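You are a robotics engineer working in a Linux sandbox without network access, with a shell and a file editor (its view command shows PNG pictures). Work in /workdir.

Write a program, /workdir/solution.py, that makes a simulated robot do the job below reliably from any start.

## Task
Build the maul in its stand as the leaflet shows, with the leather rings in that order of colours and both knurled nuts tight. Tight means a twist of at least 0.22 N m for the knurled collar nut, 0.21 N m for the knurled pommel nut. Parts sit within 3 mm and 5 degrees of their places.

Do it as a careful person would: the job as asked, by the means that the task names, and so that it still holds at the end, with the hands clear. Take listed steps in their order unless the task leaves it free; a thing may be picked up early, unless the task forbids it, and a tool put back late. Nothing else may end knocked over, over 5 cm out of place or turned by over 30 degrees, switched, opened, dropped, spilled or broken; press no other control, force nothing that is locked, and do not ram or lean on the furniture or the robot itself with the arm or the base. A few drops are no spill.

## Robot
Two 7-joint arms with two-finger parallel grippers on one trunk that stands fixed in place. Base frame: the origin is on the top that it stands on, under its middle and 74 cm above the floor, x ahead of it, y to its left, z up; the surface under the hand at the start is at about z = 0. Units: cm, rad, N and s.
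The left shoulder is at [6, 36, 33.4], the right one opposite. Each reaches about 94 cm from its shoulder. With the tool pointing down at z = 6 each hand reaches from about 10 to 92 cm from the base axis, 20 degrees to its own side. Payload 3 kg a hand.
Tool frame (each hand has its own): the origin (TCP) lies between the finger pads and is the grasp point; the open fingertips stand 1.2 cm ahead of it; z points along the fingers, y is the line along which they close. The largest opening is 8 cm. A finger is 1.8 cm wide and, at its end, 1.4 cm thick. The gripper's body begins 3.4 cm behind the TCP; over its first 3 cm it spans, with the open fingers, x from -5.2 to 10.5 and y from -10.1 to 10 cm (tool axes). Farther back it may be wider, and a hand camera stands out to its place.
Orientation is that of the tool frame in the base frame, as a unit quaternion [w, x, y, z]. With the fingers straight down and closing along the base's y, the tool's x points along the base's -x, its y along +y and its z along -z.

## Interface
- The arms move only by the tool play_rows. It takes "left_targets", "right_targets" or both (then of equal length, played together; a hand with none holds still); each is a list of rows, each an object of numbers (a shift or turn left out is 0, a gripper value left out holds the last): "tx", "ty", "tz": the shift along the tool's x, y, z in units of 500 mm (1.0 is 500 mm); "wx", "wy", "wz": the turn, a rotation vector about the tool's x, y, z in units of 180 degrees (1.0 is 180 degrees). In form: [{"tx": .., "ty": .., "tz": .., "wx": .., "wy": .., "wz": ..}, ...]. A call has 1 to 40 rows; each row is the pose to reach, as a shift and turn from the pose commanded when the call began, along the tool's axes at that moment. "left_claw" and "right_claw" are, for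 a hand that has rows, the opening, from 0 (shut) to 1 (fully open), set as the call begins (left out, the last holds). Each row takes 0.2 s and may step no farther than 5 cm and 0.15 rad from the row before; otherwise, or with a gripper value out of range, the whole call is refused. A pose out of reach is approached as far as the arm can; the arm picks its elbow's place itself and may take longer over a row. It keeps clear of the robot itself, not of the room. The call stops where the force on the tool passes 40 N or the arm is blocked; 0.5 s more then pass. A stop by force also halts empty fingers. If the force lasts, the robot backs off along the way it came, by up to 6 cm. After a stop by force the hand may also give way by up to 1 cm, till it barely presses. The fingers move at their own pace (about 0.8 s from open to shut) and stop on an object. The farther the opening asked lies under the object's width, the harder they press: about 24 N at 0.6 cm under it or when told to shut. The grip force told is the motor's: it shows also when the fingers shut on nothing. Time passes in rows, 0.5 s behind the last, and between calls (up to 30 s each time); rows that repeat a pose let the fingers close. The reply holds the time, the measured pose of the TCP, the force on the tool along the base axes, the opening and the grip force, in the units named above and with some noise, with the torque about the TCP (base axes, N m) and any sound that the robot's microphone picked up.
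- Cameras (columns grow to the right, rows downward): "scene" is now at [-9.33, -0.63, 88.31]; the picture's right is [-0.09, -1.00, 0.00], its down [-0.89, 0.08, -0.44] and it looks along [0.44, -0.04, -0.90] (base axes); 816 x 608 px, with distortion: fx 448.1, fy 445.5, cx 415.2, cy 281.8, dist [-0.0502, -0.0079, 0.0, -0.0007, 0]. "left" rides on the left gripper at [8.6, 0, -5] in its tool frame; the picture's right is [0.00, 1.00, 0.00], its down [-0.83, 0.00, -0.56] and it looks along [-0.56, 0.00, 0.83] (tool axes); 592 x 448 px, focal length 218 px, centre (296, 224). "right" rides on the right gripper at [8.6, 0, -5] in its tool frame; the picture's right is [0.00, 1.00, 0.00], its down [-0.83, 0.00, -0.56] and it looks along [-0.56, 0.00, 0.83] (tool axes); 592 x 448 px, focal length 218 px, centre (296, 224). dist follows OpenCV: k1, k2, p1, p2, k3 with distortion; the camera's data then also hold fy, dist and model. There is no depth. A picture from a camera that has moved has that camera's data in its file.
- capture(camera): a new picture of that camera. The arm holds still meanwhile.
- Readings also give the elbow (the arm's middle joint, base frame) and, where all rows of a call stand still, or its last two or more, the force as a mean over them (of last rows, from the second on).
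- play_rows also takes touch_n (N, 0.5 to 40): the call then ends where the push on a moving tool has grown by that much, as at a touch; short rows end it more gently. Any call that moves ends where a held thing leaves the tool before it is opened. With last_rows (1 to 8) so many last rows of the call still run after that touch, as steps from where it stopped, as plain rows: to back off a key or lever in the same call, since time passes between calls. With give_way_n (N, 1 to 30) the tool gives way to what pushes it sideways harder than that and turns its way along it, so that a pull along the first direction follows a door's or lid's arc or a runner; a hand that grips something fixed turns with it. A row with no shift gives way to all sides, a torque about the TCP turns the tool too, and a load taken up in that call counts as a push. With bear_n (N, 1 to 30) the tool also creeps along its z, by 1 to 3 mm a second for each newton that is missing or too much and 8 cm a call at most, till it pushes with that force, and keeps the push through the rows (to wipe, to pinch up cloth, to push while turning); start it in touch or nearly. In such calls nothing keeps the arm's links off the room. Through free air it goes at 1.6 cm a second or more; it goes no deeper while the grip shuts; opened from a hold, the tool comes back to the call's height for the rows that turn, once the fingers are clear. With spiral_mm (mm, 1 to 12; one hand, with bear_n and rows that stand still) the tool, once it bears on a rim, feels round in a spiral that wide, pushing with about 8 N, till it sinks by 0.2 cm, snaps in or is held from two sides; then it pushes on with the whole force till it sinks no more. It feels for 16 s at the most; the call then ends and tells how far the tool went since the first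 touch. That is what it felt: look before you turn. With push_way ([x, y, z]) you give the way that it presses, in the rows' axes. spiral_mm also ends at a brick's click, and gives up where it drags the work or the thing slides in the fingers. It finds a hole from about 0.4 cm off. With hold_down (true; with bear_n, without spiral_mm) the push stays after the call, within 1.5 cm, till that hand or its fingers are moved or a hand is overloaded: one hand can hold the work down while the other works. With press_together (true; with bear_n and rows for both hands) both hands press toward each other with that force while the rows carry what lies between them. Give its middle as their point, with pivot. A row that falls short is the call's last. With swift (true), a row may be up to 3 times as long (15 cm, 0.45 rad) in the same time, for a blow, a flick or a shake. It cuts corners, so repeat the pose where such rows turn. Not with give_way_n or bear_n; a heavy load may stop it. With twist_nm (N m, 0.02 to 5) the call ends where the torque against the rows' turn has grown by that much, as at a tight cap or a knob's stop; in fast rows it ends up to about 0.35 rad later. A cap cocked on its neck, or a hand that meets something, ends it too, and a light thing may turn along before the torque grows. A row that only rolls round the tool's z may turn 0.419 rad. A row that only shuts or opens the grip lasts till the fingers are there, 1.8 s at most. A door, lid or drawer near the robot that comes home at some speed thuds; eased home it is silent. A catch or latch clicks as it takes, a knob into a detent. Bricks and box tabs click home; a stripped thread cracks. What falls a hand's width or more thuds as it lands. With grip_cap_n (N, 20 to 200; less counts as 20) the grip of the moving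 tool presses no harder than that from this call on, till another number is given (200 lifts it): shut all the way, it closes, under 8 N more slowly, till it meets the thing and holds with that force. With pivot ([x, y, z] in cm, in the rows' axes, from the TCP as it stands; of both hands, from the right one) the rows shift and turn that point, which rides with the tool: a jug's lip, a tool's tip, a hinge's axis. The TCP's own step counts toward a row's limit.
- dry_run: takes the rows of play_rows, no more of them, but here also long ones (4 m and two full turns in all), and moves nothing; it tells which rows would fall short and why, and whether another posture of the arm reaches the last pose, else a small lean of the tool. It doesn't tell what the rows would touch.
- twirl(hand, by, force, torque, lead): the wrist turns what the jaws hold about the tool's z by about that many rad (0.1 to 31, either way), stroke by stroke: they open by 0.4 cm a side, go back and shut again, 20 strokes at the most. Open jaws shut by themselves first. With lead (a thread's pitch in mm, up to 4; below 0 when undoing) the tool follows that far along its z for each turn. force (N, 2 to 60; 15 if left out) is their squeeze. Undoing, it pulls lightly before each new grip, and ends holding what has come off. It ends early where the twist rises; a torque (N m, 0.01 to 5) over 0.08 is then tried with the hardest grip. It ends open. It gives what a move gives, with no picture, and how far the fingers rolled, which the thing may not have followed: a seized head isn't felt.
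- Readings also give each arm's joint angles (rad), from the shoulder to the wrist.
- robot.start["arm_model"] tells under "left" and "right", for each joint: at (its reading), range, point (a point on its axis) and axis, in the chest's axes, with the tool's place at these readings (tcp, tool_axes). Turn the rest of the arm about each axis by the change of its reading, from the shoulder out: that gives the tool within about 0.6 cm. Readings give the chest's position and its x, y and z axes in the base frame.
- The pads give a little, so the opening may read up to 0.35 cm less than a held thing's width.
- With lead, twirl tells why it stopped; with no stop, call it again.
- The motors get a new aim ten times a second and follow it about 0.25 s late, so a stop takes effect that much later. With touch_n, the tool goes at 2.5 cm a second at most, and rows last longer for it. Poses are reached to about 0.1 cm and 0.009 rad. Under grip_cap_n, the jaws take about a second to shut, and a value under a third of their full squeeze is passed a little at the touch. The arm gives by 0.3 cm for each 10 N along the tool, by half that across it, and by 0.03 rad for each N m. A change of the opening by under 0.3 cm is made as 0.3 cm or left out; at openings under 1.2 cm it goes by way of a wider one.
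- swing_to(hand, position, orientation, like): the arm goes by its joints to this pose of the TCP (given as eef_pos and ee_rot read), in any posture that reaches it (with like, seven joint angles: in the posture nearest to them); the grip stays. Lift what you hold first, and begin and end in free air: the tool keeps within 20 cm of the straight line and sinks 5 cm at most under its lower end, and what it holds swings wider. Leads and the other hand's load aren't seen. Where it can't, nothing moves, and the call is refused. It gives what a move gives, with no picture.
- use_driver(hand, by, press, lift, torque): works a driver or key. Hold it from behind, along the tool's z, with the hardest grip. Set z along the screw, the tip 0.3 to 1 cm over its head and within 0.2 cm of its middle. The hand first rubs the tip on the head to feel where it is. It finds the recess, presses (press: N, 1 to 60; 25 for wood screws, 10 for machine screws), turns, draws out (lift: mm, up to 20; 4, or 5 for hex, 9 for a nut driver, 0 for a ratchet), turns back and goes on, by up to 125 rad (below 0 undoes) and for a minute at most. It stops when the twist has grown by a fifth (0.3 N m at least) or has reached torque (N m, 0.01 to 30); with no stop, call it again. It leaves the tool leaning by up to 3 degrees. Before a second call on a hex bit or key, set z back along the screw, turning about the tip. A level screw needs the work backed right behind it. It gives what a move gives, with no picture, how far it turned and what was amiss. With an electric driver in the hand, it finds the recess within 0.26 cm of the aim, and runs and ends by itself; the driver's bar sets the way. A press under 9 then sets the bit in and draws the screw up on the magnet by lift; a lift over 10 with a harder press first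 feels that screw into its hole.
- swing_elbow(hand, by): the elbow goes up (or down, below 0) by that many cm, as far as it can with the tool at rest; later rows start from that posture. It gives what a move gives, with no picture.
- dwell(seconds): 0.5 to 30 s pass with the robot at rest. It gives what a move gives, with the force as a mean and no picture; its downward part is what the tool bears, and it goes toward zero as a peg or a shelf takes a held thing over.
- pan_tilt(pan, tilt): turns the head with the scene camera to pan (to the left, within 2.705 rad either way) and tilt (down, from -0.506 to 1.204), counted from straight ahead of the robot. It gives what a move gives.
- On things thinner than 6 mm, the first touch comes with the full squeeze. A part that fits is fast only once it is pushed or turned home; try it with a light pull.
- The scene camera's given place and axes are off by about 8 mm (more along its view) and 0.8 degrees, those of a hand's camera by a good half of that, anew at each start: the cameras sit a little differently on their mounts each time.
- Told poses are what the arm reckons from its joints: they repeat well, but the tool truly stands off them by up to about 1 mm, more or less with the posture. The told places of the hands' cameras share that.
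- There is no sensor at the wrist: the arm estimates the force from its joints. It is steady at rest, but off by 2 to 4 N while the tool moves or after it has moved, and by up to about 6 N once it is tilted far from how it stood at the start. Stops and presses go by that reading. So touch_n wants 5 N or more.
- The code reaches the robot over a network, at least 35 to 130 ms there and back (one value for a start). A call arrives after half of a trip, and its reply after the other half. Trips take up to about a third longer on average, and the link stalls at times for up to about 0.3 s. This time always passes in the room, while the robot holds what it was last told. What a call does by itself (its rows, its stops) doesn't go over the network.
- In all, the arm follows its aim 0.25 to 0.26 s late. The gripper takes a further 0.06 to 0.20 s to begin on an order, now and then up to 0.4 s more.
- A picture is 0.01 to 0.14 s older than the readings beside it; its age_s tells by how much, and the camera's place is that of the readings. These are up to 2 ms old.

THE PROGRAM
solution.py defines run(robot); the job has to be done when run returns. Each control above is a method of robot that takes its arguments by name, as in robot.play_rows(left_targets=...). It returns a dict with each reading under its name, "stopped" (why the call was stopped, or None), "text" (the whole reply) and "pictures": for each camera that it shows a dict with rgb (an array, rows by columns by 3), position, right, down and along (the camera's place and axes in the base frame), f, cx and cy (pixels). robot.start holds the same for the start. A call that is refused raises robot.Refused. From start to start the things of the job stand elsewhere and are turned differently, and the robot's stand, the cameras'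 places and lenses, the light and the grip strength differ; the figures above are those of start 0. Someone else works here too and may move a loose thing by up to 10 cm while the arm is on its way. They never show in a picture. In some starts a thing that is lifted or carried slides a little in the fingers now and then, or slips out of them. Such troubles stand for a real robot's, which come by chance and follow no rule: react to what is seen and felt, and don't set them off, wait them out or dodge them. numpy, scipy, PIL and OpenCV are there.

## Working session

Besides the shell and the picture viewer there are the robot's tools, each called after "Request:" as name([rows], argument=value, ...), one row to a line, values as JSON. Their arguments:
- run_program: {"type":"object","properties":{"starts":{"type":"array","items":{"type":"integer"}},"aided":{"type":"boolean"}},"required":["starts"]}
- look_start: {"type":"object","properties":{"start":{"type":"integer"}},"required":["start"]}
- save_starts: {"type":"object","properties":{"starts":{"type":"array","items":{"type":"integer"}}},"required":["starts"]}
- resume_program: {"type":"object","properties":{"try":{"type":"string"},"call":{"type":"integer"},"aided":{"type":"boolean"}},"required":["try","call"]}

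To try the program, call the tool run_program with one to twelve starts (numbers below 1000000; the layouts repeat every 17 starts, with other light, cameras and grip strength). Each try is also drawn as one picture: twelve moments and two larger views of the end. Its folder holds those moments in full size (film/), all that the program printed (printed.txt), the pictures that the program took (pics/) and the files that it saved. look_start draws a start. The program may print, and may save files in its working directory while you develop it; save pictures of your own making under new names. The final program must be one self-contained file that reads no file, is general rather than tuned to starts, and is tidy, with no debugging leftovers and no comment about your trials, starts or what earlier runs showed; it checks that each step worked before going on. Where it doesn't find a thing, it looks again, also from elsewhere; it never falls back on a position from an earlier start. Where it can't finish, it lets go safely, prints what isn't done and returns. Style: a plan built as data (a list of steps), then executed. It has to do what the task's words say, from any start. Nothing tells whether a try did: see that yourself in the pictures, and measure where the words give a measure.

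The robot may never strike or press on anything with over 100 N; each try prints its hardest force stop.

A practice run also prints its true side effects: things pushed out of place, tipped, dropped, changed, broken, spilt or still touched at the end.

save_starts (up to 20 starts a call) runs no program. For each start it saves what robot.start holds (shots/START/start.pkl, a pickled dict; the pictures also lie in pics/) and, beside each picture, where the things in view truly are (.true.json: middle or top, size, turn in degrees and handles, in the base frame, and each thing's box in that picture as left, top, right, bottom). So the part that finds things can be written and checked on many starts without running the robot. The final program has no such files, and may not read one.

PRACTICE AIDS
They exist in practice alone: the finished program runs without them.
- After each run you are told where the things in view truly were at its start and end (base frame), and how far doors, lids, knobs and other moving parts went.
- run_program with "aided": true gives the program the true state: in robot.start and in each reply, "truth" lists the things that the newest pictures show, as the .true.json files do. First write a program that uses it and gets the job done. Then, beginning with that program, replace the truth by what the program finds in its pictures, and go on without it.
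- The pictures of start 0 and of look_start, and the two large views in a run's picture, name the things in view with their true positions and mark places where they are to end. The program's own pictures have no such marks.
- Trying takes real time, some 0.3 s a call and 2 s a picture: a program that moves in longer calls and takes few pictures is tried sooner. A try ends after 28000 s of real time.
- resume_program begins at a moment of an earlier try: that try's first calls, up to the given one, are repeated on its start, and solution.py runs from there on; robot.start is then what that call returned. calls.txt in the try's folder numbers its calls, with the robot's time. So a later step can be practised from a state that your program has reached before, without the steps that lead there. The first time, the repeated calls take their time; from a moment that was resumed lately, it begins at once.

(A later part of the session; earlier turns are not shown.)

```bash
cd /workdir && cat src/e_job.py
```

```text
# ---------------------------------------------------------------- the bench

YAWS = np.radians(np.arange(0, 360, 15))
MAUL = ("rod", "handle", "head")


def box(origin, low, high):
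    return solid(origin, 0, [(sign * axis, corner) for sign, corner in ((-1, low), (1, high)) for axis in np.eye(3)])


def board(edge, yaw, right, left):
    """A leaflet that leans back from its lower edge, with all that lies behind it."""
    return solid(edge, yaw, [((-0.866, 0, 0.5), (-0.8, 0, 0)), (UP, 27.3 * UP),
                             ((0, -1, 0), (0, right, 0)), ((0, 1, 0), (0, left, 0))])


def grasp_choices(thing):
    """Groups of ways to take a part, the best first, as a standoff and the hand's yaws and tilts.

    The hand stays as upright as it can, but leans over a toppled part so as to be able to turn it up."""
    if not thing.fall:
        steep = [-0.78, 0.7, -1.0] if thing.part is HEAD else [-0.78]
        groups = [(13.5, [0]), (8, [0, 0.26, -0.26]), (8, [0.5, -0.5]), (8, steep)]
        return [(standoff, list(product(YAWS, tilts))) for standoff, tilts in groups]
    if not thing.lies:
        return [(8, list(product(YAWS, tilts))) for tilts in ([-0.78, 0.45], [-0.26, 0, 0.26])]
    ahead, back = thing.yaw, thing.yaw + np.pi
    groups = [[(ahead, -0.78), (back, 0.45)], [(ahead, -0.5), (back, 0.26)], [(ahead, 0), (back, 0)]]
    if thing.part is CORE:
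        return [(8, [(*way, inset) for way in ways for inset in (1.6, 4.6, 7.6)]) for ways in groups]
    askew = [yaw + turn for yaw in (ahead, back) for turn in (0, 0.3, -0.3)]
    return [(8, ways) for ways in groups + [list(product(askew, [0, 0.26, -0.26, 0.45, -0.5, -0.78]))]]


def grasp_path(thing, standoff, yaw, tilt=0.0, inset=1.6):
    """A straight approach to a part; a toppled one is taken inset from its top.

    A tilted hand takes it with the fingertips. So is a lying head taken, over whatever it has rolled against."""
    part, (foot, own), axes = thing.part, thing.pose, tool_axes(yaw, tilt)
    point = foot + own[:, 2] * (max(part.height / 2, part.height - inset) if thing.fall else part.grip)
    height = max(point[2] + 0.75 * (part is HEAD and thing.lies), 1.2 * np.cos(tilt) + 0.9 * abs(np.sin(tilt)) + 0.13)
    grasp = at(point, height) - np.clip(tilt, -0.5, 0.5) * heading(yaw)
    path = [(grasp - back * axes[:, 2], axes) for back in (standoff, 7.5, 4.5, 2, 0)]
    if part is CORE and thing.lies:
        # It goes on to raise the tip about the edge of the foot, and to back off.
        edge, hinge = at(foot, 0), np.cross(heading(thing.yaw), UP)
        path += [(edge + turn @ (grasp - edge), turn @ axes)
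                 for turn in rot(np.linspace(0, thing.fall, 24)[:, None] * hinge)]
        path.append((path[-1][0] - 6 * path[-1][1][:, 2], path[-1][1]))
    return path


def guiding_path(load, seat, pos, axes):
    """How a hand that holds a part on the rod from above takes it down: the poses of its leaning, and the lowest one.

    It leans back till the rod passes beside its body, while the part swivels between the pads. The part first
    cocks on the rod, so the hand leans farther by that much and returns. Its camera must stay off the bench."""
    part, lean = load.part, 0.9
    hinge = at(load.foot, (load.foot[2] + 1.2 - part.profile[1][1]) / 2)
    centre = pos + axes @ hinge
    leans = [*np.linspace(0, lean + part.play, 13), *np.linspace(lean + part.play, lean, 6)[1:]]
    poses = [(centre - turned @ hinge, turned) for turned in axes @ rot(np.outer(leans, [0, -1, 0]))]
    lowest = max(seat - 0.3 + load.foot[2] - hinge[2], 6.3)
    return poses, (poses[-1][0] + (lowest - centre[2]) * UP, poses[-1][1])


class Bench:
    """What is known of the stand, the loose parts and the room, and the ways of finding out."""

    def __init__(self, robot):
        self.room = Room()
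        readings = dict(robot.start)
        self.arms = left, right = [Arm(robot, readings, name, self.room) for name in ("left", "right")]
        left.other, right.other = right, left
        self.builders = []  # the arms that can work over the stand
        self.scene_mount = np.zeros(6)
        self.stand = self.leaflet = None
        self.stack_top = 0.0
        self.loose = []
        self.mistaken = []  # places where no part could be had after all
        self.upset = set()  # parts that may have toppled
        self.wanted = [step.part for step in PLAN if step.adds_part]
        self.room.posts["mast foot"] = (0, 0, 5.2, 9)
        self.room.solids["mast bracket"] = box((0, 0), (-10, -2.7, 9), (7.3, 2.7, 11))
        self.room.solids["mast"] = solid((0, 0), 0, [((1, 0, 0.2), (1.5, 0, 11)), ((-1, 0, -0.2), (-2, 0, 11)),
                                                     ((0, 1, 0), (0, 1.7, 0)), ((0, -1, 0), (0, -1.7, 0))])

    # Choosing and moving an arm

    def park(self, arm):
        """Turn an arm as far away from the bench as the walls allow."""
        if arm.is_parked:
            return
        places = [(turn * np.sign(arm.chain.shoulder[1]), reach) for turn in np.linspace(0, 2, 9) for reach in (42, 58)]
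        poses = [(at(arm.chain.shoulder + reach * heading(turn), 42), tool_axes(turn)) for turn, reach in places]
        bias = np.abs(places) @ [2, 0.05]
        for _, number, posture in arm.rank([[pose] for pose in poses], bias=bias, seeds=1)[:4]:
            if arm.swing(posture, poses[number]):
                break
        arm.parking = arm.joints

    def take_up(self, options, opening=None, ignore=(), seeds=10):
        """Bring a hand to the start of the best tool path that it can really follow.

        Options are (arm, paths, bias); the answer is the arm and the path's number, or None."""
        ranked = [(merit - 0.3 * arm.is_parked, arm, paths[number], number, posture) for arm, paths, bias in options
                  for merit, number, posture in arm.rank(paths, opening, ignore, bias, seeds)]
        tried = []
        for _, arm, path, number, posture in sorted(ranked, key=lambda option: -option[0]):
            if len(tried) < 6 and all(np.abs(posture - other).max() > 0.4 for other in tried):
                tried.append(posture)
                self.park(arm.other)
                if arm.swing(posture, path[0]) and (len(path) == 1 or arm.can_follow(path, opening, ignore)):
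                    return arm, number
        return None

    def look_down_on(self, spot, arms, yaws=YAWS[::2]):
        """A hand camera's view of a spot on the bench, or None if no hand gets there."""
        paths = [[(at(spot - back * heading(yaw), 29.5), tool_axes(yaw))] for yaw in yaws for back in (7, 1, 15, -4)]
        chosen = self.take_up([(arm, paths, np.tile([1, 0.5, 0, -0.5], len(yaws))) for arm in arms])
        return chosen and chosen[0].look()

    # Getting to know the room

    def scene_view(self, spot):
        """The head camera's view toward a spot, with both arms out of the way."""
        for arm in self.arms:
            self.park(arm)
        arm.send("pan_tilt", pan=bearing(spot - [-10, 0, 0]), tilt=1.1)
        return View(arm.send("capture", camera="scene")["pictures"]["scene"], self.scene_mount)

    def set_walls(self, ahead, right):
        self.room.solids["wall ahead"] = solid((ahead, 0), 0, [((-1, 0, 0), (0, 0, 0))])
        self.room.solids["wall on the right"] = solid((0, right), 0, [((0, 1, 0), (0, 0, 0))])

    def prepare(self):
        """Find the stand, calibrate all cameras on it, and map the bench."""
        for arm in self.arms:
            arm.reach(at(arm.pos, max(arm.pos[2], 36)), opening=8)
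        extent = np.concatenate([arm.chain.place(arm.balls, arm.joints)[0] for arm in self.arms])
        self.set_walls(max(58, extent[:, 0].max() + 6), min(-68, extent[:, 1].min() - 6))
        self.room.solids["unseen parts"] = box((0, 0), (-10, -200, 0), (200, 200, 22))
        self.room.solids["leaflet"] = box((0, 0), (46, -200, 0), (200, 200, 27.3))
        for side in (10, 40, -20):
            spot = np.array([32.0, side, 0])
            seen = find_stand(self.scene_view(spot), spot, (25, 60))
            if self.calibrate_from_afar(self.arms[0], spot if seen is None else seen):
                break
        else:
            raise Retry("the stand was not found")
        self.stand = self.arms[0].axis
        self.set_walls(self.stand[0] + 36.5, self.stand[1] - 109)
        self.room.solids["stand"] = box(self.stand, (-3.4, -5.8, 0), (3.4, 5.8, SOCKET_TOP))
        self.room.solids["next leaflet"] = board(self.stand + [14.5, 0, 0], 0, -200, -52)
        self.arms[1].parking = None
        self.calibrate_from_afar(self.arms[1], self.stand)
        scene = self.scene_view(self.stand)
        mount, _, quality = calibrate([scene], self.scene_mount, self.stand, 8.0, known=True)
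        self.scene_mount = mount if quality > 0.75 else self.scene_mount
        scene.correct(self.scene_mount)
        leaflets = (find_leaflet(view, self.stand) for view in [scene, *self.arms[0].views])
        self.leaflet = next(filter(None, leaflets), None)
        if self.leaflet is None:
            raise Retry("the leaflet was not found")
        self.room.solids["leaflet"] = board(self.leaflet.edge, self.leaflet.yaw, -22, 22)
        self.survey(self.wanted, scene)
        del self.room.solids["unseen parts"]
        self.builders = [arm for arm in self.hands[::-1] if self.calibrate_from_close(arm)]
        if not self.builders:
            raise Retry("no hand gets a close view of the stand")

    @property
    def hands(self):
        """The arms whose cameras are calibrated."""
        return [arm for arm in self.arms if arm.axis is not None]

    def calibrate_from_afar(self, arm, guess):
        """View the stand from all sides; its place and the camera's mount both follow from the views."""
        facing, arm.views = bearing(guess - arm.chain.shoulder), []
        for turn, aside in ((0, 0), (1.5, 9), (3.0, -9), (-1.5, 9), (-0.5, -9)):
            yaws = facing + turn + np.array([-0.5, -0.25, 0, 0.25, 0.5])
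            view = self.look_down_on(guess + aside * heading(facing + turn + np.pi / 2), [arm], yaws)
            if view and not arm.views and self.stand is None:
                guess = find_stand(view, guess, 22)
                if guess is None:
                    return False
            if view and view.shows(placed(stand_outline(), guess)[0]).all():
                arm.views.append(view)
        return len(arm.views) > 1 and self.accept_calibration(arm, guess, 2.5, 0.9)

    def calibrate_from_close(self, arm):
        """Add views from as near as the work will be done; true if the arm can work over the stand."""
        yaws, count = YAWS, len(arm.views)
        for _ in range(2):
            paths = [[(at(arm.axis + 2 * heading(yaw), z), tool_axes(yaw)) for z in (28, 21, 14, 8)] for yaw in yaws]
            chosen = self.take_up([(arm, paths, 0)])
            if chosen:
                arm.reach(*paths[chosen[1]][-1])
                arm.views.append(arm.look())
                arm.reach(*paths[chosen[1]][0])
                yaws = yaws[chosen[1]] + np.pi + np.linspace(-1, 1, 9)
        return len(arm.views) > count and self.accept_calibration(arm, arm.axis, 0.6, 0.75)

    @staticmethod
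    def accept_calibration(arm, guess, leeway, least):
        mount, axis, quality = calibrate(arm.views, arm.mount, guess, leeway)
        if quality > least:
            arm.mount, arm.axis = mount, axis
        return quality > least

    # Keeping track of the parts

    def note_maul(self, top):
        """Keep the arms clear of the maul, whose stack has grown to a height; 0 for an empty stand."""
        self.stack_top = top
        for name, radius, height in zip(MAUL, (0.7, 1.95, 2.7), (ROD_TIP * (top > 0), top, min(top, 9))):
            self.room.posts[name] = (*self.stand[:2], radius, height)

    def note(self, things):
        self.loose = things
        self.room.posts = {name: post for name, post in self.room.posts.items() if isinstance(name, str)}
        for thing in things:
            self.room.posts[thing] = (*thing.foot[:2], thing.size[0] + 0.15, thing.size[1])

    def forget(self, thing):
        self.note([other for other in self.loose if other is not thing])

    def is_behind_maul(self, eye, thing):
        ray = np.linspace(thing.foot + thing.size[1] * UP, eye, 200)
        return ((np.hypot(*(ray - self.stand).T[:2]) < 1.2) & (ray[:, 2] < self.stack_top + 0.5)).any()

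    def scan(self, view, centre, half):
        """Note the parts that a view shows around a place, and give them."""
        close = np.linalg.norm(view.eye - centre) < 30
        parts, least = dict.fromkeys(self.wanted), 0.48 if close else 0.55
        seen = [thing for thing in find_parts(view, parts, self.upset, centre, half, self.leaflet, least)
                if (np.abs(thing.foot - self.stand)[:2] > [4.3, 6.7]).any() and gap(thing.foot, (0, 0)) > 6
                and not self.is_behind_maul(view.eye, thing)
                and (close or all(gap(thing.foot, place) > 1.5 for place in self.mistaken))]
        self.note(seen + [old for old in self.loose if all(gap(old.foot, new.foot) > 3 for new in seen)])
        return seen

    def missing(self, parts):
        return any(parts.count(part) > sum(thing.part is part for thing in self.loose) for part in parts)

    def survey(self, parts, scene=None):
        """Look for parts all over the bench: from the head, and where that fails from the hands."""
        self.scan(scene or self.scene_view(self.stand), self.stand + [-1, -3, 0], (38, 46))
        for spot in self.stand + [(x, y, 0) for x in (-20, 0, 18) for y in (28, 0, -28)]:
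            if not self.missing(parts):
                return
            view = self.look_down_on(spot, self.hands)
            if view:
                self.scan(view, spot, 20)

    def locate(self, part):
        if self.missing([part]):
            self.survey([part])
        if self.missing([part]):
            self.mistaken.clear()
            self.upset.add(part)
            raise Retry(f"no {part.name} is to be seen")
        return max((thing for thing in self.loose if thing.part is part), key=lambda thing: thing.score)

    def give_up_on(self, thing, reason):
        self.forget(thing)
        self.mistaken.append(thing.foot)
        raise Retry(reason)

    def confirm(self, view, thing, half, known=False):
        """A part's exact place as a close view shows it; its neighbours are noted anew.

        Of a part that is already known from close up, the outline will do, whatever the light does to its colour."""
        sightings = self.scan(view, thing.foot, half)
        if known:
            sightings += [seen for seen in examine(view, thing.part, thing.foot, thing.fall) if seen.score > 0.6]
        for seen in sightings:
            turn = wrap(seen.yaw - thing.yaw, thing.part.period)
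            if (seen.part is thing.part and seen.fall == thing.fall and gap(seen.foot, thing.foot) < 1.2
                    and abs(turn) * seen.lies < 0.3):
                seen.yaw = thing.yaw + turn
                sharpen(view, seen)
                self.note([seen] + [other for other in self.loose if gap(other.foot, seen.foot) > 2.6])
                return seen
        return self.give_up_on(thing, f"the {thing.part.name} is not where it was seen")

    def approach(self, thing):
        """Bring a hand to the start of a way to grasp a part; the arm and that way."""
        for standoff, ways in grasp_choices(thing):
            paths, bias = [grasp_path(thing, standoff, *way) for way in ways], -3 * np.abs(ways)[:, 1]
            options = [(arm, paths, bias + 6 * (arm in self.builders)) for arm in self.hands]
            chosen = self.take_up(options, thing.part.opening, [thing], seeds=40)
            if chosen:
                return chosen[0], paths[chosen[1]]
        return self.give_up_on(thing, f"no hand can get at the {thing.part.name}")

    def is_handy(self, thing):
        """Whether a hand that builds could take a part from straight above."""
        paths = [grasp_path(thing, 8, yaw) for yaw in YAWS]
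        return any(merit > 2 for arm in self.builders for merit, _, _ in arm.rank(paths, thing.part.opening, [thing]))

    def will_be_hemmed_in(self, thing):
        """Whether the maul, by the time that a part is wanted, would keep the hands from it."""
        if gap(thing.foot, self.stand) > 12 or thing.part is CORE:
            return False
        self.note_maul(max(step.seat for step in PLAN if step.part is thing.part))
        handy = not thing.fall and self.is_handy(thing)
        self.note_maul(0)
        return not handy

    def free_spots(self, part):
        """Places beside the stand with room to put a part down and take it again, the best first."""
        spots = level_grid(self.stand - 5 * heading(0), (12, 28), 4.0).reshape(-1, 3)
        room = self.room.gaps(spots[:, None] + UP, np.zeros(1))
        away = np.linalg.norm(spots - self.stand, axis=1)
        reach = np.min([np.linalg.norm((spots - arm.chain.shoulder)[:, :2], axis=1) for arm in self.arms], 0)
        merit = np.minimum(room, 6) - 0.1 * np.abs(away - 15) + 0.2 * np.minimum(reach, 38)
        for i in np.argsort(-merit):
            if room[i] > part.radius + 2 and away[i] > 12 and self.is_handy(Sighting(part, spots[i], 1.0)):
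                yield spots[i]
```

```bash
cd /workdir && cat src/f_job.py src/g_run.py; cat t78.py; cat st.py; cat devrun.py; cat res.sh; cat mk.sh
```

```text
# ---------------------------------------------------------------- the job

SEARCH = np.array([(0, 0), (0, 0), (1, 0), (-1, 0), (0, 1), (0, -1)])


class Job:
    """Carries out the steps of the plan and recovers from what goes wrong."""

    def __init__(self, robot):
        self.bench = Bench(robot)
        self.arm = None      # the arm at work
        self.way_out = []    # poses that lead its hand back into free air
        self.gripped = None  # its load as it lay in the fingers when they had just shut
        self.offered = None  # the last step whose part got as far as the stand

    # Holding a part

    def holds(self, part, excess=np.inf):
        """Whether the fingers stand as far apart as the part is wide, and by no more than the excess farther."""
        width = 2 * part.profile[-1 if part is CORE else 0][0]
        return -0.35 < self.arm.width - width < excess

    def check_hold(self):
        if not self.holds(self.gripped.part):
            raise Retry(f"the {self.gripped.part.name} has slipped out of the fingers")

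    def inspect_hold(self, standing=False):
        """Look how the held part lies in the fingers now; gives the view."""
        arm, part = self.arm, self.gripped.part
        view = arm.look()
        self.check_hold()
        arm.load = self.gripped
        arm.hold(part, *find_held(view, part, *arm.load_pose, arm.pos, arm.axes, standing))
        return view

    def stand_upright(self, target, twist=0.0):
        """Bring the held part's foot to a target, with the part plumb and twisted about its axis."""
        arm, (foot, axes) = self.arm, self.arm.load_pose
        turn = rot(twist * UP) @ righting(axes[:, 2])
        arm.reach(target + turn @ (arm.aim[0] - foot), turn @ arm.aim[1])

    def sink(self, lowest, force, pace=0.4):
        """Sink the held part till it meets something; the height that its foot reaches."""
        arm = self.arm
        arm.line(arm.aim[0] + (lowest - arm.load_pose[0][2]) * UP, pace=pace, touch_n=force)
        self.check_hold()
        return arm.load_pose[0][2]

    def lower(self, target, lowest, force, pace=0.4):
        """The same, after bringing its foot to a target."""
        self.arm.reach(target - self.arm.axes @ self.arm.load.foot)
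        return self.sink(lowest, force, pace)

    def let_go(self):
        self.arm.grip(self.arm.load.part.opening)
        self.arm.load = None

    def back_out(self):
        while self.way_out:
            self.arm.line(*self.way_out.pop())

    def close_on(self, thing, grasp):
        arm, part = self.arm, thing.part
        self.bench.upset.add(part)
        if not arm.line(*grasp, pace=0.5, touch_n=7):
            self.bench.give_up_on(thing, f"the fingers met something on their way to the {part.name}")
        arm.grip(0)
        if not self.holds(part, 1.0 if thing.lies else 0.2):
            arm.grip(part.opening)
            self.bench.give_up_on(thing, f"the fingers missed the {part.name}")
        self.bench.forget(thing)

    def pick(self, thing):
        """Take a loose part off the bench; true if it is held so that it can go onto the maul."""
        bench, part = self.bench, thing.part
        self.arm, path = arm, path = bench.approach(thing)
        for number, half in ((0, 13), (2, 6)):
            arm.reach(*path[number], opening=part.opening)
            self.way_out = [path[0]]
            expected, thing = thing, bench.confirm(arm.look(), thing, half, known=number > 0)
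            turn = rot(thing.lies * (thing.yaw - expected.yaw) * UP)
            path = [(thing.foot + turn @ (pos - expected.foot), turn @ axes) for pos, axes in path]
            if not arm.can_follow(path[2:], part.opening, [thing]):
                raise Retry(f"the way to the {part.name} is not clear")
        arm.reach(*path[2])
        self.way_out = [path[0]]
        self.close_on(thing, path[4])
        closing = arm.axes[:, 1]
        thing.yaw += thing.lies * wrap(bearing(closing) + np.pi / 2 - thing.yaw, np.pi)
        foot, axes = thing.pose
        arm.hold(part, foot - closing * (closing @ (foot - arm.pos)), axes)
        self.gripped = arm.load
        self.inspect_hold(standing=True)
        self.gripped = arm.load
        self.back_out()
        self.check_hold()
        return arm.axes[2, 2] < -0.99 and arm in bench.builders and not thing.fall

    def put_down(self):
        """Set the held part down on a free spot, as upright as the hand can turn it, to be taken afresh."""
        arm, bench, part = self.arm, self.bench, self.gripped.part
        self.inspect_hold()
        plumb = np.arctan2(-arm.load.axes[0, 2], -arm.load.axes[2, 2])
        tilt = np.clip(plumb, *((-1.1, 0.75) if part is HEAD else (-0.85, 0.5)))
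        lean = abs(plumb - tilt)
        rest = part.radius * np.sin(lean) + part.height * max(-np.cos(lean), 0)
        for spot in bench.free_spots(part):
            paths = [[(at(spot, rest + z) - axes @ arm.load.foot, axes) for z in (12, 6, 0.2)]
                     for axes in (tool_axes(yaw, tilt) for yaw in YAWS)]
            if bench.take_up([(arm, paths, 0)], part.opening):
                break
        else:
            spot, axes = arm.load_pose
            if axes[2, 2] < 0.98 or bench.room.gaps(at(spot, 1)[None], part.radius + 1) < 0:
                raise Retry(f"there is no place to put the {part.name} down")
            lean = rest = 0
        self.way_out = [arm.aim]
        self.inspect_hold()
        if not lean:
            self.stand_upright(at(spot, 2))
        if self.lower(at(spot, rest + 2), rest - 1.3, 6, pace=0.2) < rest - 1.0:
            raise Retry(f"the {part.name} has not met the bench")
        thing = Sighting(part, at(arm.load_pose[0], 0), 1.0)
        self.let_go()
        bench.note(bench.loose + [thing])
        if not lean:
            bench.upset.discard(part)
        self.back_out()
        return thing

    def raise_core(self, thing):
        """Stand the fallen core up on its foot."""
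        bench = self.bench
        view = bench.look_down_on(thing.foot + 8 * heading(thing.yaw), bench.hands)
        thing = bench.confirm(view, thing, 8) if view else thing
        self.arm, path = arm, path = bench.approach(thing)
        arm.reach(*path[2], opening=CORE.opening)
        self.way_out = [path[0]]
        self.close_on(thing, path[4])
        if arm.follow(path[5:-1]):
            self.way_out = [path[-1]]
            arm.line(arm.aim[0] - 1.3 * UP, pace=0.4, touch_n=6)
        arm.grip(CORE.opening)
        self.back_out()
        return Sighting(CORE, thing.foot - FOOT_ACROSS / 2 * heading(thing.yaw), 1.0)

    def fetch(self, part):
        """Get a part into a hand that points straight down, by way of a handier spot if need be."""
        thing = self.bench.locate(part)
        if part is CORE and thing.lies:
            thing = self.raise_core(thing)
            self.bench.note(self.bench.loose + [thing])
        if not (self.pick(thing) or self.pick(self.put_down())):
            raise Retry(f"the {part.name} cannot be taken from straight above")

    def bring(self, step, heights, yaws):
        """Carry the held part over the stand, to the first of the given heights of its foot.

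        True if the hand stands so that it can go on to guide the part down the rod."""
        arm, part, self.offered = self.arm, step.part, step
        facing_leaflet = np.maximum(np.cos(yaws), 0)
        for guided in [True] * step.guided + [False]:
            paths = [[(at(arm.axis, z + part.grip), tool_axes(yaw)) for z in heights] for yaw in yaws]
            for path in paths * guided:
                leaning, (bottom, axes) = guiding_path(arm.load, step.seat, *path[-1])
                path += leaning[3::3] + [(pos, axes) for pos in np.linspace(leaning[-1][0], bottom, 4)]
            chosen = self.bench.take_up([(arm, paths, -facing_leaflet)], part.opening, [*MAUL, "stand"])
            if chosen:
                self.way_out = [paths[chosen[1]][0]]
                return guided
        raise Retry(f"the {arm.name} hand cannot bring the {part.name} over the stand")

    def guide_down(self, step):
        arm = self.arm
        leaning, bottom = guiding_path(arm.load, step.seat, *arm.aim)
        if arm.follow(leaning + leaning[-1:]):
            self.way_out.append(leaning[-1])
            for _ in range(2):
                if arm.pos[2] > bottom[0][2] + 1.5:
                    arm.line(*bottom, pace=0.5, touch_n=9)

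    def release(self, step, guided=False):
        """Let the held part go at its place, or on the rod over it, and see that it sits."""
        self.way_out = [(at(self.arm.pos, 26.5), self.arm.aim[1])]
        if guided:
            self.guide_down(step)
        self.let_go()
        self.bench.note_maul(step.top)
        self.back_out()
        if not sits_at(self.arm.look(), step.part, at(self.arm.axis, step.seat), self.bench.leaflet):
            raise Retry(f"the {step.part.name} is not seen in its place")

    def is_done(self, step):
        """Whether a part that was last held near the stand is in its place after all, as seen from two sides."""
        self.bench.note_maul(step.top)
        for side in (np.pi / 2, -np.pi / 2):
            paths = [[(at(self.bench.stand, 27.5), tool_axes(side + turn))] for turn in np.linspace(-1.2, 1.2, 9)]
            arm, _ = self.bench.take_up([(arm, paths, 0) for arm in self.bench.builders]) or (None, None)
            if arm and sits_at(arm.look(), step.part, at(arm.axis, step.seat), self.bench.leaflet):
                return True
        self.offered = None
        return False

    def close_in_on_nut(self, step, paths_for):
        """Bring an open hand to the start of a way to work a nut; the way's number, or None."""
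        chosen = self.bench.take_up([(arm, paths_for(arm), 0) for arm in self.bench.builders], step.part.opening, MAUL)
        if chosen:
            self.arm = chosen[0]
            self.arm.grip(step.part.opening)
            return chosen[1]
        return None

    def measure_gap(self, step):
        """How high a nut stands over its seat, as seen from the nearest pose on the way out."""
        self.arm.reach(*self.way_out[-1])
        height = find_gap(self.arm.look(), step.part, at(self.arm.axis, step.seat))
        if height is None:
            raise Retry(f"the {step.part.name} is not seen on the rod")
        return height

    def judge_nut(self, step, firm):
        if self.measure_gap(step) > 0.25:
            raise Retry(f"the {step.part.name} has not come down to its seat")
        if not firm:
            print(f"The {step.part.name} is wrung with the hardest grip, but a twist of {step.twist} N m was not felt.")
        self.back_out()

    # The steps

    def look_around(self, step):
        self.bench.prepare()

    def make_room(self, step):
        """Move aside the parts that lie too close to the stand."""
        for _ in self.bench.wanted:
            thing = next(filter(self.bench.will_be_hemmed_in, self.bench.loose), None)
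            if thing is None:
                return
            self.pick(thing)
            self.put_down()

    def insert(self, step):
        """Stand the core's hexagonal foot in the socket; it is let go only once the hand has sunk that far."""
        def askew(axes):
            return wrap(bearing(axes[:, 0]) - np.pi / 2, np.pi / 3)

        self.fetch(step.part)
        arm = self.arm
        self.bench.note_maul(0)
        self.bring(step, (11, 6, step.seat), np.arange(6) * np.pi / 3 - askew(tool_axes(0) @ arm.load.axes))
        socket = find_axis(self.inspect_hold(), stand_outline(), arm.axis)
        for nudge in 0.09 * SEARCH:
            above = at(socket[:2] + nudge, SOCKET_TOP + 0.9)
            self.stand_upright(above, -askew(arm.load_pose[1]))
            self.inspect_hold()
            height = self.lower(above, step.seat - 0.3, 6)
            if height < step.seat + 0.35:
                return self.release(step)
            arm.reach(arm.aim[0] + 1.2 * UP)
            if height > SOCKET_TOP + 0.25:
                raise Retry("the core has slid in the fingers")
            self.inspect_hold()
        raise Retry("the core's foot does not enter the socket")

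    def thread(self, step):
        """Pass a part over the tip of the rod, take it down and let it go."""
        part = step.part
        hover = ROD_TIP + 1.0 + (part.grip + 5) * part.radius / (8.6 - part.radius)
        lowest = max(step.seat - 0.2, ROD_TIP - 2.3 - part.grip)
        self.fetch(part)
        guided = self.bring(step, (hover, ROD_TIP, lowest), YAWS)
        arm = self.arm
        for nudge in 0.15 * SEARCH:
            view, (foot, axes) = self.inspect_hold(), arm.load_pose
            if axes[2, 2] < np.cos(0.12) or gap(foot, arm.pos) > 0.6:
                raise Retry(f"the {part.name} has slid in the fingers")
            tip = find_axis(view, tip_outline(view.eye - arm.axis, ROD_TIP), arm.axis)
            height = self.lower(at(tip[:2] + nudge, ROD_TIP + 0.6), lowest, 5)
            if lowest + 0.8 < height < ROD_TIP - 0.6:
                height = self.sink(lowest, 10)
            if height < min(lowest + 0.8, ROD_TIP - 0.28):
                return self.release(step, guided)
            arm.reach(*self.way_out[0])
        raise Retry(f"the {part.name} does not go over the rod")

    def tighten_from_the_side(self, step):
        """Run a nut with the rod through it down in long strokes, then wring it in short ones until it holds."""
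        part, lead = step.part, step.pitch / (2 * np.pi)

        def pose(arm, yaw, turn=0.0, out=0.0, rise=0.0):
            return at(arm.axis - out * heading(yaw), step.seat + 1.7 + rise - turn * lead), tool_axes(yaw - turn, 0.96)

        for span in (2.4, 1.6, 1.0):
            number = self.close_in_on_nut(step, lambda arm: [
                [pose(arm, yaw, 0, out, 3.5) for out in (9, 4.5, 0)]
                + [pose(arm, yaw, turn) for turn in np.linspace(0, span, 9)] for yaw in YAWS])
            if number is not None:
                break
        else:
            raise Retry(f"no hand can get at the {part.name} on the rod")
        arm, yaw = self.arm, YAWS[number]
        self.way_out = [arm.aim, pose(arm, yaw, rise=3.5)]

        def turn_to(goal, **options):
            now = wrap(yaw - bearing(arm.aim[1][:, 1]) + np.pi / 2 - span / 2) + span / 2
            if abs(goal - now) > 0.01:
                turns = np.linspace(now, goal, int(abs(goal - now) / 0.14) + 2)
                arm.follow([pose(arm, yaw, turn) for turn in [*turns[1:], goal]], **options)

        def stroke(start, turn):
            """Grip at one angle, turn clockwise and open; the twist that the nut held at the end of the turn."""
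            turn_to(start)
            arm.grip(0)
            gripped = self.holds(part, 0.2)
            w0 = arm.width  # DEV
            if gripped:
                turn_to(start + turn, twist_nm=0.9)
            loaded = arm.moment[2]
            w1 = arm.width  # DEV
            arm.grip(part.opening)
            twist = loaded - arm.moment[2]
            print("stroke", round(turn, 2), "twist", round(twist, 2), round(start, 2), w0, w1)  # DEV
            turn_to(0)
            if not gripped:
                raise Retry(f"the fingers missed the {part.name}")
            return twist

        for _ in range(5):
            left = self.measure_gap(step) / lead
            arm.reach(*pose(arm, yaw), pace=1.5)
            strokes = int(np.ceil((left - 3) / span))
            if left < 5.5 or any(stroke(0, (left - 3) / strokes) > step.twist + 0.1 for _ in range(strokes)):
                break
        # The fingers bite best on the rising flank of a knurl, so the short strokes begin at staggered angles.
        wrung = (stroke(count % 4 * 0.13, 0.35) for count in range(60))
        self.judge_nut(step, list(islice((twist for twist in wrung if twist > step.twist + 0.05), 3)))

    def tighten_from_above(self, step):
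        """Twirl a cap nut down its thread until the wrist has twice felt more than the twist asked for."""
        part, lead, firm = step.part, step.pitch / (2 * np.pi), 0
        number = self.close_in_on_nut(step, lambda arm: [
            [(at(arm.axis, step.seat + 5), tool_axes(yaw))]
            + [(at(arm.axis, step.seat + part.grip), tool_axes(yaw - turn)) for turn in np.linspace(0, 2.4, 5)]
            for yaw in YAWS])
        if number is None:
            raise Retry(f"no hand can get at the {part.name} on the rod")
        arm = self.arm
        self.way_out = [arm.aim]
        for _ in range(9):
            height = max(self.measure_gap(step), 0)
            arm.reach(at(arm.axis, step.seat + height + part.grip), pace=1.5)
            try:
                reply = arm.send("twirl", hand=arm.name, by=min(height / lead + 3, 15), force=60,
                                 torque=step.twist + 0.06, lead=10 * step.pitch)
            finally:
                arm.aim = arm.pos, tool_axes(bearing(-arm.axes[:, 0]))
                self.way_out = [(at(arm.axis, step.seat + 5), arm.aim[1])]
            arm.grip(part.opening)
            firm += "twist" in (reply["stopped"] or "")
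            if firm == 2:
                break
        self.judge_nut(step, firm)

    # Running the plan

    def recover(self):
        """Get back to free air with empty fingers."""
        self.back_out()
        if self.arm and self.arm.load:
            if self.holds(self.gripped.part):
                self.put_down()
            else:
                self.arm.load = None
                self.bench.survey([])

    def carry_out(self, step):
        """Try a step until it has worked; false if it keeps failing."""
        for _ in range(12):
            try:
                self.recover()
                if self.offered is not step or not self.is_done(step):
                    getattr(self, step.action)(step)
            except Retry as trouble:
                print(f"{trouble}; trying again")
                continue
            if step.adds_part:
                self.bench.wanted.remove(step.part)
                self.bench.upset.discard(step.part)
            return True
        return False

    def finish(self):
        """Put down whatever is still held and take both hands away."""
        for _ in range(3):
            try:
                self.recover()
                for arm in self.bench.arms:
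                    self.bench.park(arm)
                return
            except Retry as trouble:
                print(f"{trouble}; trying again")


def run(robot):
    job = Job(robot)
    undone = list(dropwhile(job.carry_out, PLAN))
    job.finish()
    print("Not done: " + ", ".join(map(str, undone)) if undone else "The maul is built.")
"""which extra grasps reach a head that lies near the rod"""
from st import *
from builtins import print as _p
import sys,re,glob,collections
rng=np.random.default_rng(int(sys.argv[1])); res=collections.Counter()
def feasible(b,th,paths,opening): return any(arm.rank(paths,opening,[th],0,20) for arm in b.hands)
for d in sorted(glob.glob(f'runs/{sys.argv[2]}_start*')):
    m=re.search(r'#(\d+) STATE done 4\n',open(d+'/log.txt').read())
    if not m: continue
    for k in range(6):
        job,b=from_state(f'{d}/state_{m[1]}.pkl'); old=max((t for t in b.loose if t.part is HEAD),key=lambda t:t.score); b.forget(old)
        for a in b.arms: b.park(a)
        while True:
            th=Sighting(HEAD,b.stand+rng.uniform(6,15)*heading(rng.uniform(0,7)),1,rng.uniform(0,6.28),np.pi/2)
            if b.room.gaps(th.foot[None,None]+UP,np.zeros(1))[0]>2.6: break
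        b.note(b.loose+[th])
        if any(feasible(b,th,[grasp_path(th,s,*w) for w in ways],6.6) for s,ways in grasp_choices(th)): res['usual']+=1; continue
        T=[0,0.26,-0.26,0.45,-0.5,-0.78]
        ends=feasible(b,th,[grasp_path(th,8,th.yaw+s*np.pi/2+a,t,3) for s in(-1,1) for t in T for a in (0,)],7.6)
        def rolled(path,r):
            R=rot(r*heading(th.yaw)); c=th.foot+2.6*UP; return [(c+R@(p-c),R@A) for p,A in path]
        roll=feasible(b,th,[rolled(grasp_path(th,8,th.yaw+s,t,i),r) for s in(0,np.pi) for t in T for r in(-.3,.3) for i in(1.6,4.4)],6.6)
        res[f'ends {ends} roll {roll}']+=1
        if not(ends or roll): _p('  none',d[-3:],(th.foot-b.stand)[:2].round(),round(np.degrees(th.yaw))%180)
_p(res)
exec(open('/workdir/sim.py').read().split("if __name__")[0])
PN={p.name:p for p in PARTS}
def from_state(f):
    d=pickle.load(open(f,'rb')); R=Fake(17); R.start={**d['model'],**d['readings']}; R.r=dict(R.start)
    R.ch={h:Chain(R.start['arm_model'][h],np.array(R.start['chest position']),np.array(R.start['chest axes'])) for h in('left','right')}
    job=Job(R); b=job.bench
    b.scene_mount,b.stand,b.leaflet,b.wanted=d['scene_mount'],d['stand'],Leaflet(*d['leaflet']),[PN[n] for n in d['wanted']]
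    b.room.posts,b.room.solids=d['posts'],d['solids']; b.note([Sighting(PN[n],f,s,y,*r) for n,f,s,y,*r in d['loose']])
    b.stack_top=d.get('top',0); b.builders=[a for a in b.arms if a.name in d['builders']]
    for a,v in zip(b.arms,d['arms']): a.mount,a.axis,a.parking=v
    return job,b


# ---- dev hooks
import time as _t
np.set_printoptions(precision=2,suppress=True,linewidth=200)
_LOG=open('log.txt','w'); _print=print
def print(*a):
    _print(*a,file=_LOG,flush=True)
    if isinstance(a[0],str) and any(k in a[0] for k in ('trying again','Not done','built','!!','not felt')): _print(f'#{_SPY.n}',*a)
class Spy:
    def __init__(s,robot): s.r=robot; s.start=robot.start; s.Refused=robot.Refused; s.n=0; s.truth=[]; s.odd=None
    def __getattr__(s,k):
        def f(**a):
            try: t=getattr(s.r,k)(**a)
            except s.r.Refused as e:
                print(f'#{s.n} REFUSED',k,{x:np.round(y,2).tolist() for x,y in a.items() if x in ('position','like','orientation')},str(e)[:200]); raise
            s.n+=1
            if k=='capture':
                s.truth=t.get('truth',[])
                odd=[(x['name'],x['centre'],x['tilt']) for x in s.truth if x.get('tilt',0)>15 and 'leaflet' not in x['name']]
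                if odd and odd!=getattr(s,'odd',None): print(f'#{s.n} ODD',odd); s.odd=odd
            h=a.get('hand') or ('left' if 'left_targets' in a else 'right' if 'right_targets' in a else None)
            extra=[l[:170] for l in t['text'].split('\n') if not l.startswith(('stops so far','left_','right_','clock','chest','head pan','left joints','right joints','taken')) and 'every row is in reach' not in l]
            if h and 'clock' in t and k!='dry_run' and extra:
                print(f"#{s.n} {t['clock']} {k[:5]} {h[0]}",t[h+'_eef_pos'],'F',t[h+'_force'],'w',t[h+'_width'],*extra)
            elif extra and k!='capture': print(f'#{s.n}',k,*extra)
            return t
        return f
def _true(part,near):
    T=[t for t in _SPY.truth if part.name in t['name'] and 'leaflet' not in t['name']]
    if not T: return ''
    t=min(T,key=lambda t:np.linalg.norm(np.array(t['centre'])-near)); return f"TRUE {t['centre']} yaw {t['yaw']} tilt {t['tilt']} z {t['foot_top_z']}"
def _wrap(name,show):
    f=globals()[name]
    def g(*a,**k):
        r=f(*a,**k); print(f'#{_SPY.n}',name,*show(r,*a)); return r
    globals()[name]=g
_wrap('calibrate',lambda r,v,*a:(len(v),r[0][:3],(r[0][3:]*1000).round(1),r[1],round(r[2],2)))
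_cf=Bench.confirm
def _confirm(b,v,t,h,**k):
    t=_cf(b,v,t,h,**k); print(f'#{_SPY.n} sharpen',t.part.name,t.foot,round(float(np.degrees(t.yaw)),1),round(float(t.score),2),'fall',round(t.fall,2),_true(t.part,t.foot)); return t
Bench.confirm=_confirm
_wrap('find_parts',lambda r,v,p,u,*a:([(t.part.name[:5],t.foot[:2].round(1).tolist(),round(float(t.score),2),round(float(t.yaw),2),round(t.fall,1)) for t in r if t.part in u],))
_wrap('find_held',lambda r,v,p,f,A,tcp,tool,st:(p.name,'foot',r[0],'intool',(r[0]-tcp)@tool,'lean',np.degrees(r[1][:,2]@tool)[:2].round(1),'yaw',round(np.degrees(bearing(r[1][:,0])),1),_true(p,r[0])))
_wrap('sits_at',lambda r,v,p,f,lf:(p.name,f[2],r,_true(p,f)))
_wrap('find_axis',lambda r,v,o,ax:(r-ax,))
_wrap('find_gap',lambda r,v,p,f:(p.name,r if r is None else round(r,2),_true(p,f)))
import pickle,base64
_KEYS=('scene_mount','stand','leaflet','loose','mistaken','wanted')
_PN={p.name:p for p in [st.part for st in PLAN if st.part]}
def _dump(job,done):
    b=job.bench
    d=dict(done=done,scene_mount=b.scene_mount,stand=b.stand,leaflet=(b.leaflet.edge,b.leaflet.yaw),loose=[(t.part.name,t.foot,t.score,t.yaw,t.fall) for t in b.loose],
      wanted=[p.name for p in b.wanted],posts={k:v for k,v in b.room.posts.items() if isinstance(k,str)},solids=b.room.solids,arms=[(a.mount,a.axis,a.parking) for a in b.arms],builders=[a.name for a in b.builders],top=b.stack_top,
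      model={k:b.arms[0].readings[k] for k in ('arm_model','chest position','chest axes')},readings={k:v for k,v in b.arms[0].readings.items() if k.startswith(('left_','right_'))})
    pickle.dump(d,open(f'state_{_SPY.n}.pkl','wb')); print(f'#{_SPY.n} STATE done',done)
_RESUME=None; _UPSET=[]
_FAST=lambda s:False
_co=Job.carry_out; _done=[0]
def _carry_out(job,step):
    if _RESUME and not job.bench.builders: job.bench.prepare()
    ok=_co(job,step); _done[0]+=1
    if ok: _dump(job,_done[0])
    return ok
Job.carry_out=_carry_out
_run=run
def run(robot):
    global _SPY
    _SPY=Spy(robot); t=_t.process_time()
    if _RESUME:
        d=pickle.loads(base64.b64decode(_RESUME[1])); _SPY.n=_RESUME[0]; _SPY.start={**d['model'],**d['readings'],**robot.start}
        def prep(b):
            b.scene_mount,b.stand,b.leaflet,b.wanted=d['scene_mount'],d['stand'],Leaflet(*d['leaflet']),[_PN[n] for n in d['wanted']]
            b.room.posts,b.room.solids=d['posts'],d['solids']; b.note([Sighting(_PN[n],*r) for n,*r in d['loose']])
            b.stack_top=d.get('top',0); b.builders=[a for a in b.arms if a.name in d['builders']]
            for a,v in zip(b.arms,d['arms']): a.mount,a.axis,a.parking=v
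            b.upset=set(_UPSET); b.note([t for t in b.loose if t.part not in _UPSET])
        Bench.prepare=prep; _done[0]=d['done']; PLAN[:]=PLAN[d['done']:_RESUME[2]]
    if _FAST(robot.start):
        PLAN[:]=[st if st.seat<10.5 else Step(st.action,st.part,st.seat+1.05) for st in PLAN if 'tighten' not in st.action and st.part not in (BUTT,POMMEL)]
    _run(_SPY)
    T=_SPY.capture(camera='scene').get('truth',[]); _print('cpu',round(_t.process_time()-t),'calls',_SPY.n)
_rc=Job.recover
def _recover(job):
    lost=bool(job.arm and job.arm.load and not job.holds(job.gripped.part))
    if lost: job.back_out(); _dump(job,_done[0]); print('lost',job.gripped.part.name)
    _rc(job)
Job.recover=_recover
#!/bin/sh
# res.sh RUN CALL [last step]: dev build that resumes from a saved state
cd /workdir; sh mk.sh devrun.py; echo "_RESUME=($2,'$(base64 -w0 runs/$1/state_$2.pkl)',${3:-None})" >> solution.py
#!/bin/sh
cd /workdir; cat src/0_head.py src/a_geom.py src/d_see.py src/b_kin.py src/c_arm.py src/e_job.py src/f_job.py src/g_run.py "$@" > solution.py
if [ $# -eq 0 ]; then sed -i '/# DEV$/d' solution.py; fi
```

```bash
cd /workdir && cat runs/07[5679]_start*/printed.txt | grep -a "trying again" | sed 's/the [a-z]* leather ring/the RING/; s/left\|right/X/' | cut -c1-150 | sort | uniq -c | sort -rn | head -30; ls runs/079_start830; head -c 600 runs/079_start830/calls.txt; grep -ah "left the\|slipped\|leaves" runs/0[458]*/log.txt | grep -a "^#[0-9]* [0-9]" | cut -c1-130 | head -30
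```

```text
     13 the core is not where it was seen; trying again
     10 no hand can get at the nylon head; trying again
      7 the RING is not where it was seen; trying again
      7 no core is to be seen; trying again
      5 the nylon head is not where it was seen; trying again
      5 the X arm was stopped on its way: stopped (left hand): the held thing left the tool; the commanded pose is now the measured one; trying again
      4 the nylon head has slipped out of the fingers; trying again
      4 the core has slipped out of the fingers; trying again
      3 the collar nut is not where it was seen; trying again
      2 the pommel nut has slipped out of the fingers; trying again
      2 the collar nut has slipped out of the fingers; trying again
      2 the butt plate has slipped out of the fingers; trying again
      2 the X arm was stopped on its way: stopped (right hand): the held thing left the tool; the commanded pose is now the measured one; trying again
      2 no nylon head is to be seen; trying again
      2 no hand can get at the core; trying again
      2 no hand can get at the RING; trying again
      2 no brown leather ring is to be seen; trying again
      1 the way to the RING is not clear; trying again
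      1 the pommel nut is not where it was seen; trying again
      1 the pommel nut has slid in the fingers; trying again
      1 the pommel nut does not go over the rod; trying again
      1 the fingers missed the collar nut; trying again
      1 the core is not seen in its place; trying again
      1 the RING has slid in the fingers; trying again
      1 #89 the pommel nut has slipped out of the fingers; trying again
      1 #878 no pommel nut is to be seen; trying again
      1 #840 the pommel nut is not where it was seen; trying again
      1 #825 the pommel nut is not where it was seen; trying again
      1 #814 the pommel nut is not where it was seen; trying again
      1 #797 no pommel nut is to be seen; trying again
calls.txt
film
film.png
pics
printed.txt
solution.py
1 1.0 s play_rows
2 2.3 s play_rows
3 4.7 s swing_to
4 7.0 s swing_to
5 9.1 s swing_to
6 10.3 s pan_tilt
7 10.4 s capture
8 13.2 s swing_to
9 15.6 s swing_to
10 17.9 s swing_to
11 18.0 s capture
12 21.1 s swing_to
13 21.3 s capture
14 28.9 s swing_to
15 29.2 s capture
16 31.4 s swing_to
17 31.5 s capture
18 34.1 s swing_to
19 34.2 s capture
20 37.2 s swing_to
21 39.6 s swing_to
22 42.8 s swing_to
23 45.7 s swing_to
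24 45.8 s capture
25 47.5 s swing_to
26 47.6 s capture
27 50.6 s swing_to
28 50.7 s capture
29 57.0 s swing_to
30 57.2 s capture
31 59.0 s swing_to
32 59.1 s capture
33 61.6 s swing#79 114.1 play_ l [42.92, 8.94, 14.31] F [1.6, 3.3, -0.1] w 1.42 stopped in row 6 (left hand): the held thing left the tool; the c
#158 225.3 play_ r [32.82, 15.88, 13.64] F [-0.1, -1.0, -1.6] w 0.0 stopped in row 5 (right hand): the held thing left the tool; t
#77 115.0 play_ r [41.03, 31.17, 11.77] F [0.9, 0.3, -0.5] w 0.0 stopped in row 5 (right hand): the held thing left the tool; the 
#337 603.2 play_ l [40.18, -27.85, 11.06] F [-0.5, 0.3, -0.3] w 0.0 stopped in row 4 (left hand): the held thing left the tool; th
#160 251.1 play_ l [39.19, 45.7, 16.94] F [3.0, 0.7, -1.3] w 2.11 stopped in row 5 (left hand): the held thing left the tool; the 
#110 196.6 play_ r [33.65, 29.52, 11.78] F [0.3, 1.0, -0.1] w 0.0 stopped in row 5 (right hand): the held thing left the tool; the
#550 857.1 play_ l [46.94, 32.39, 13.17] F [-1.6, -1.9, -3.3] w 0.0 stopped in row 5 (left hand): the held thing left the tool; th
#314 549.5 swing r [42.63, 3.72, 26.31] F [1.3, -0.5, 0.2] w 0.0 stopped (right hand): the held thing left the tool; the commanded
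#609 962.9 play_ r [19.19, 15.27, 13.02] F [-0.2, 0.1, 1.7] w 0.0 stopped in row 5 (right hand): the held thing left the tool; the
#116 196.2 play_ r [37.99, 21.38, 28.5] F [-0.2, -1.3, 0.8] w 0.0 stopped in row 4 (right hand): the held thing left the tool; the
#190 308.0 play_ r [23.93, 28.64, 17.45] F [0.2, -0.3, 0.5] w 0.0 stopped in row 5 (right hand): the held thing left the tool; the
#81 147.4 play_ l [43.02, 6.27, 11.2] F [-0.1, 1.1, 0.4] w 0.0 stopped in row 4 (left hand): the held thing left the tool; the com
#82 145.4 play_ l [51.33, 42.64, 29.39] F [-1.0, 0.4, -0.8] w 0.0 stopped in row 5 (left hand): the held thing left the tool; the 
#455 760.3 play_ r [45.18, 9.28, 14.8] F [1.5, 0.8, 2.1] w 0.0 heard: thud stopped in row 7 (right hand): the held thing left the 
#665 1043.1 swing r [26.76, 3.01, 21.6] F [3.1, 0.9, 0.6] w 0.0 heard: thud stopped (right hand): the held thing left the tool; th
#148 217.1 play_ l [18.94, 72.39, 27.73] F [0.4, 0.2, -0.4] w 0.0 stopped in row 4 (left hand): the held thing left the tool; the 
#168 243.2 play_ l [19.04, 72.29, 32.25] F [2.2, -2.1, 0.4] w 0.0 heard: thud stopped in row 6 (left hand): the held thing left th
#239 324.9 play_ l [35.29, 70.34, 14.26] F [-1.3, -0.5, -0.4] w 0.0 stops so far: 1, the hardest at 40 N stopped in row 6 (left ha
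#473 786.5 swing l [28.12, 0.71, 19.02] F [-1.4, -2.0, 0.0] w 0.0 heard: thud stopped (left hand): the held thing left the tool; t
#637 997.6 play_ r [39.46, 30.42, 12.7] F [2.0, 0.0, -0.9] w 0.0 stopped in row 5 (right hand): the held thing left the tool; the 
#111 192.1 play_ r [19.0, 2.68, 14.84] F [0.1, -0.2, -0.4] w 2.2 heard: thud stopped in row 7 (right hand): the held thing left th
#162 272.9 play_ l [35.39, 44.31, 18.68] F [-1.2, 1.5, -1.5] w 1.97 heard: thud stopped in row 7 (left hand): the held thing left 
#474 738.1 play_ l [38.8, 31.96, 14.83] F [-1.6, -0.4, -1.8] w 0.0 heard: thud stopped in row 7 (left hand): the held thing left t
#150 251.2 swing r [38.73, 11.14, 25.9] F [-0.3, -2.1, -0.1] w 0.0 heard: thud stopped (right hand): the held thing left the tool;
```

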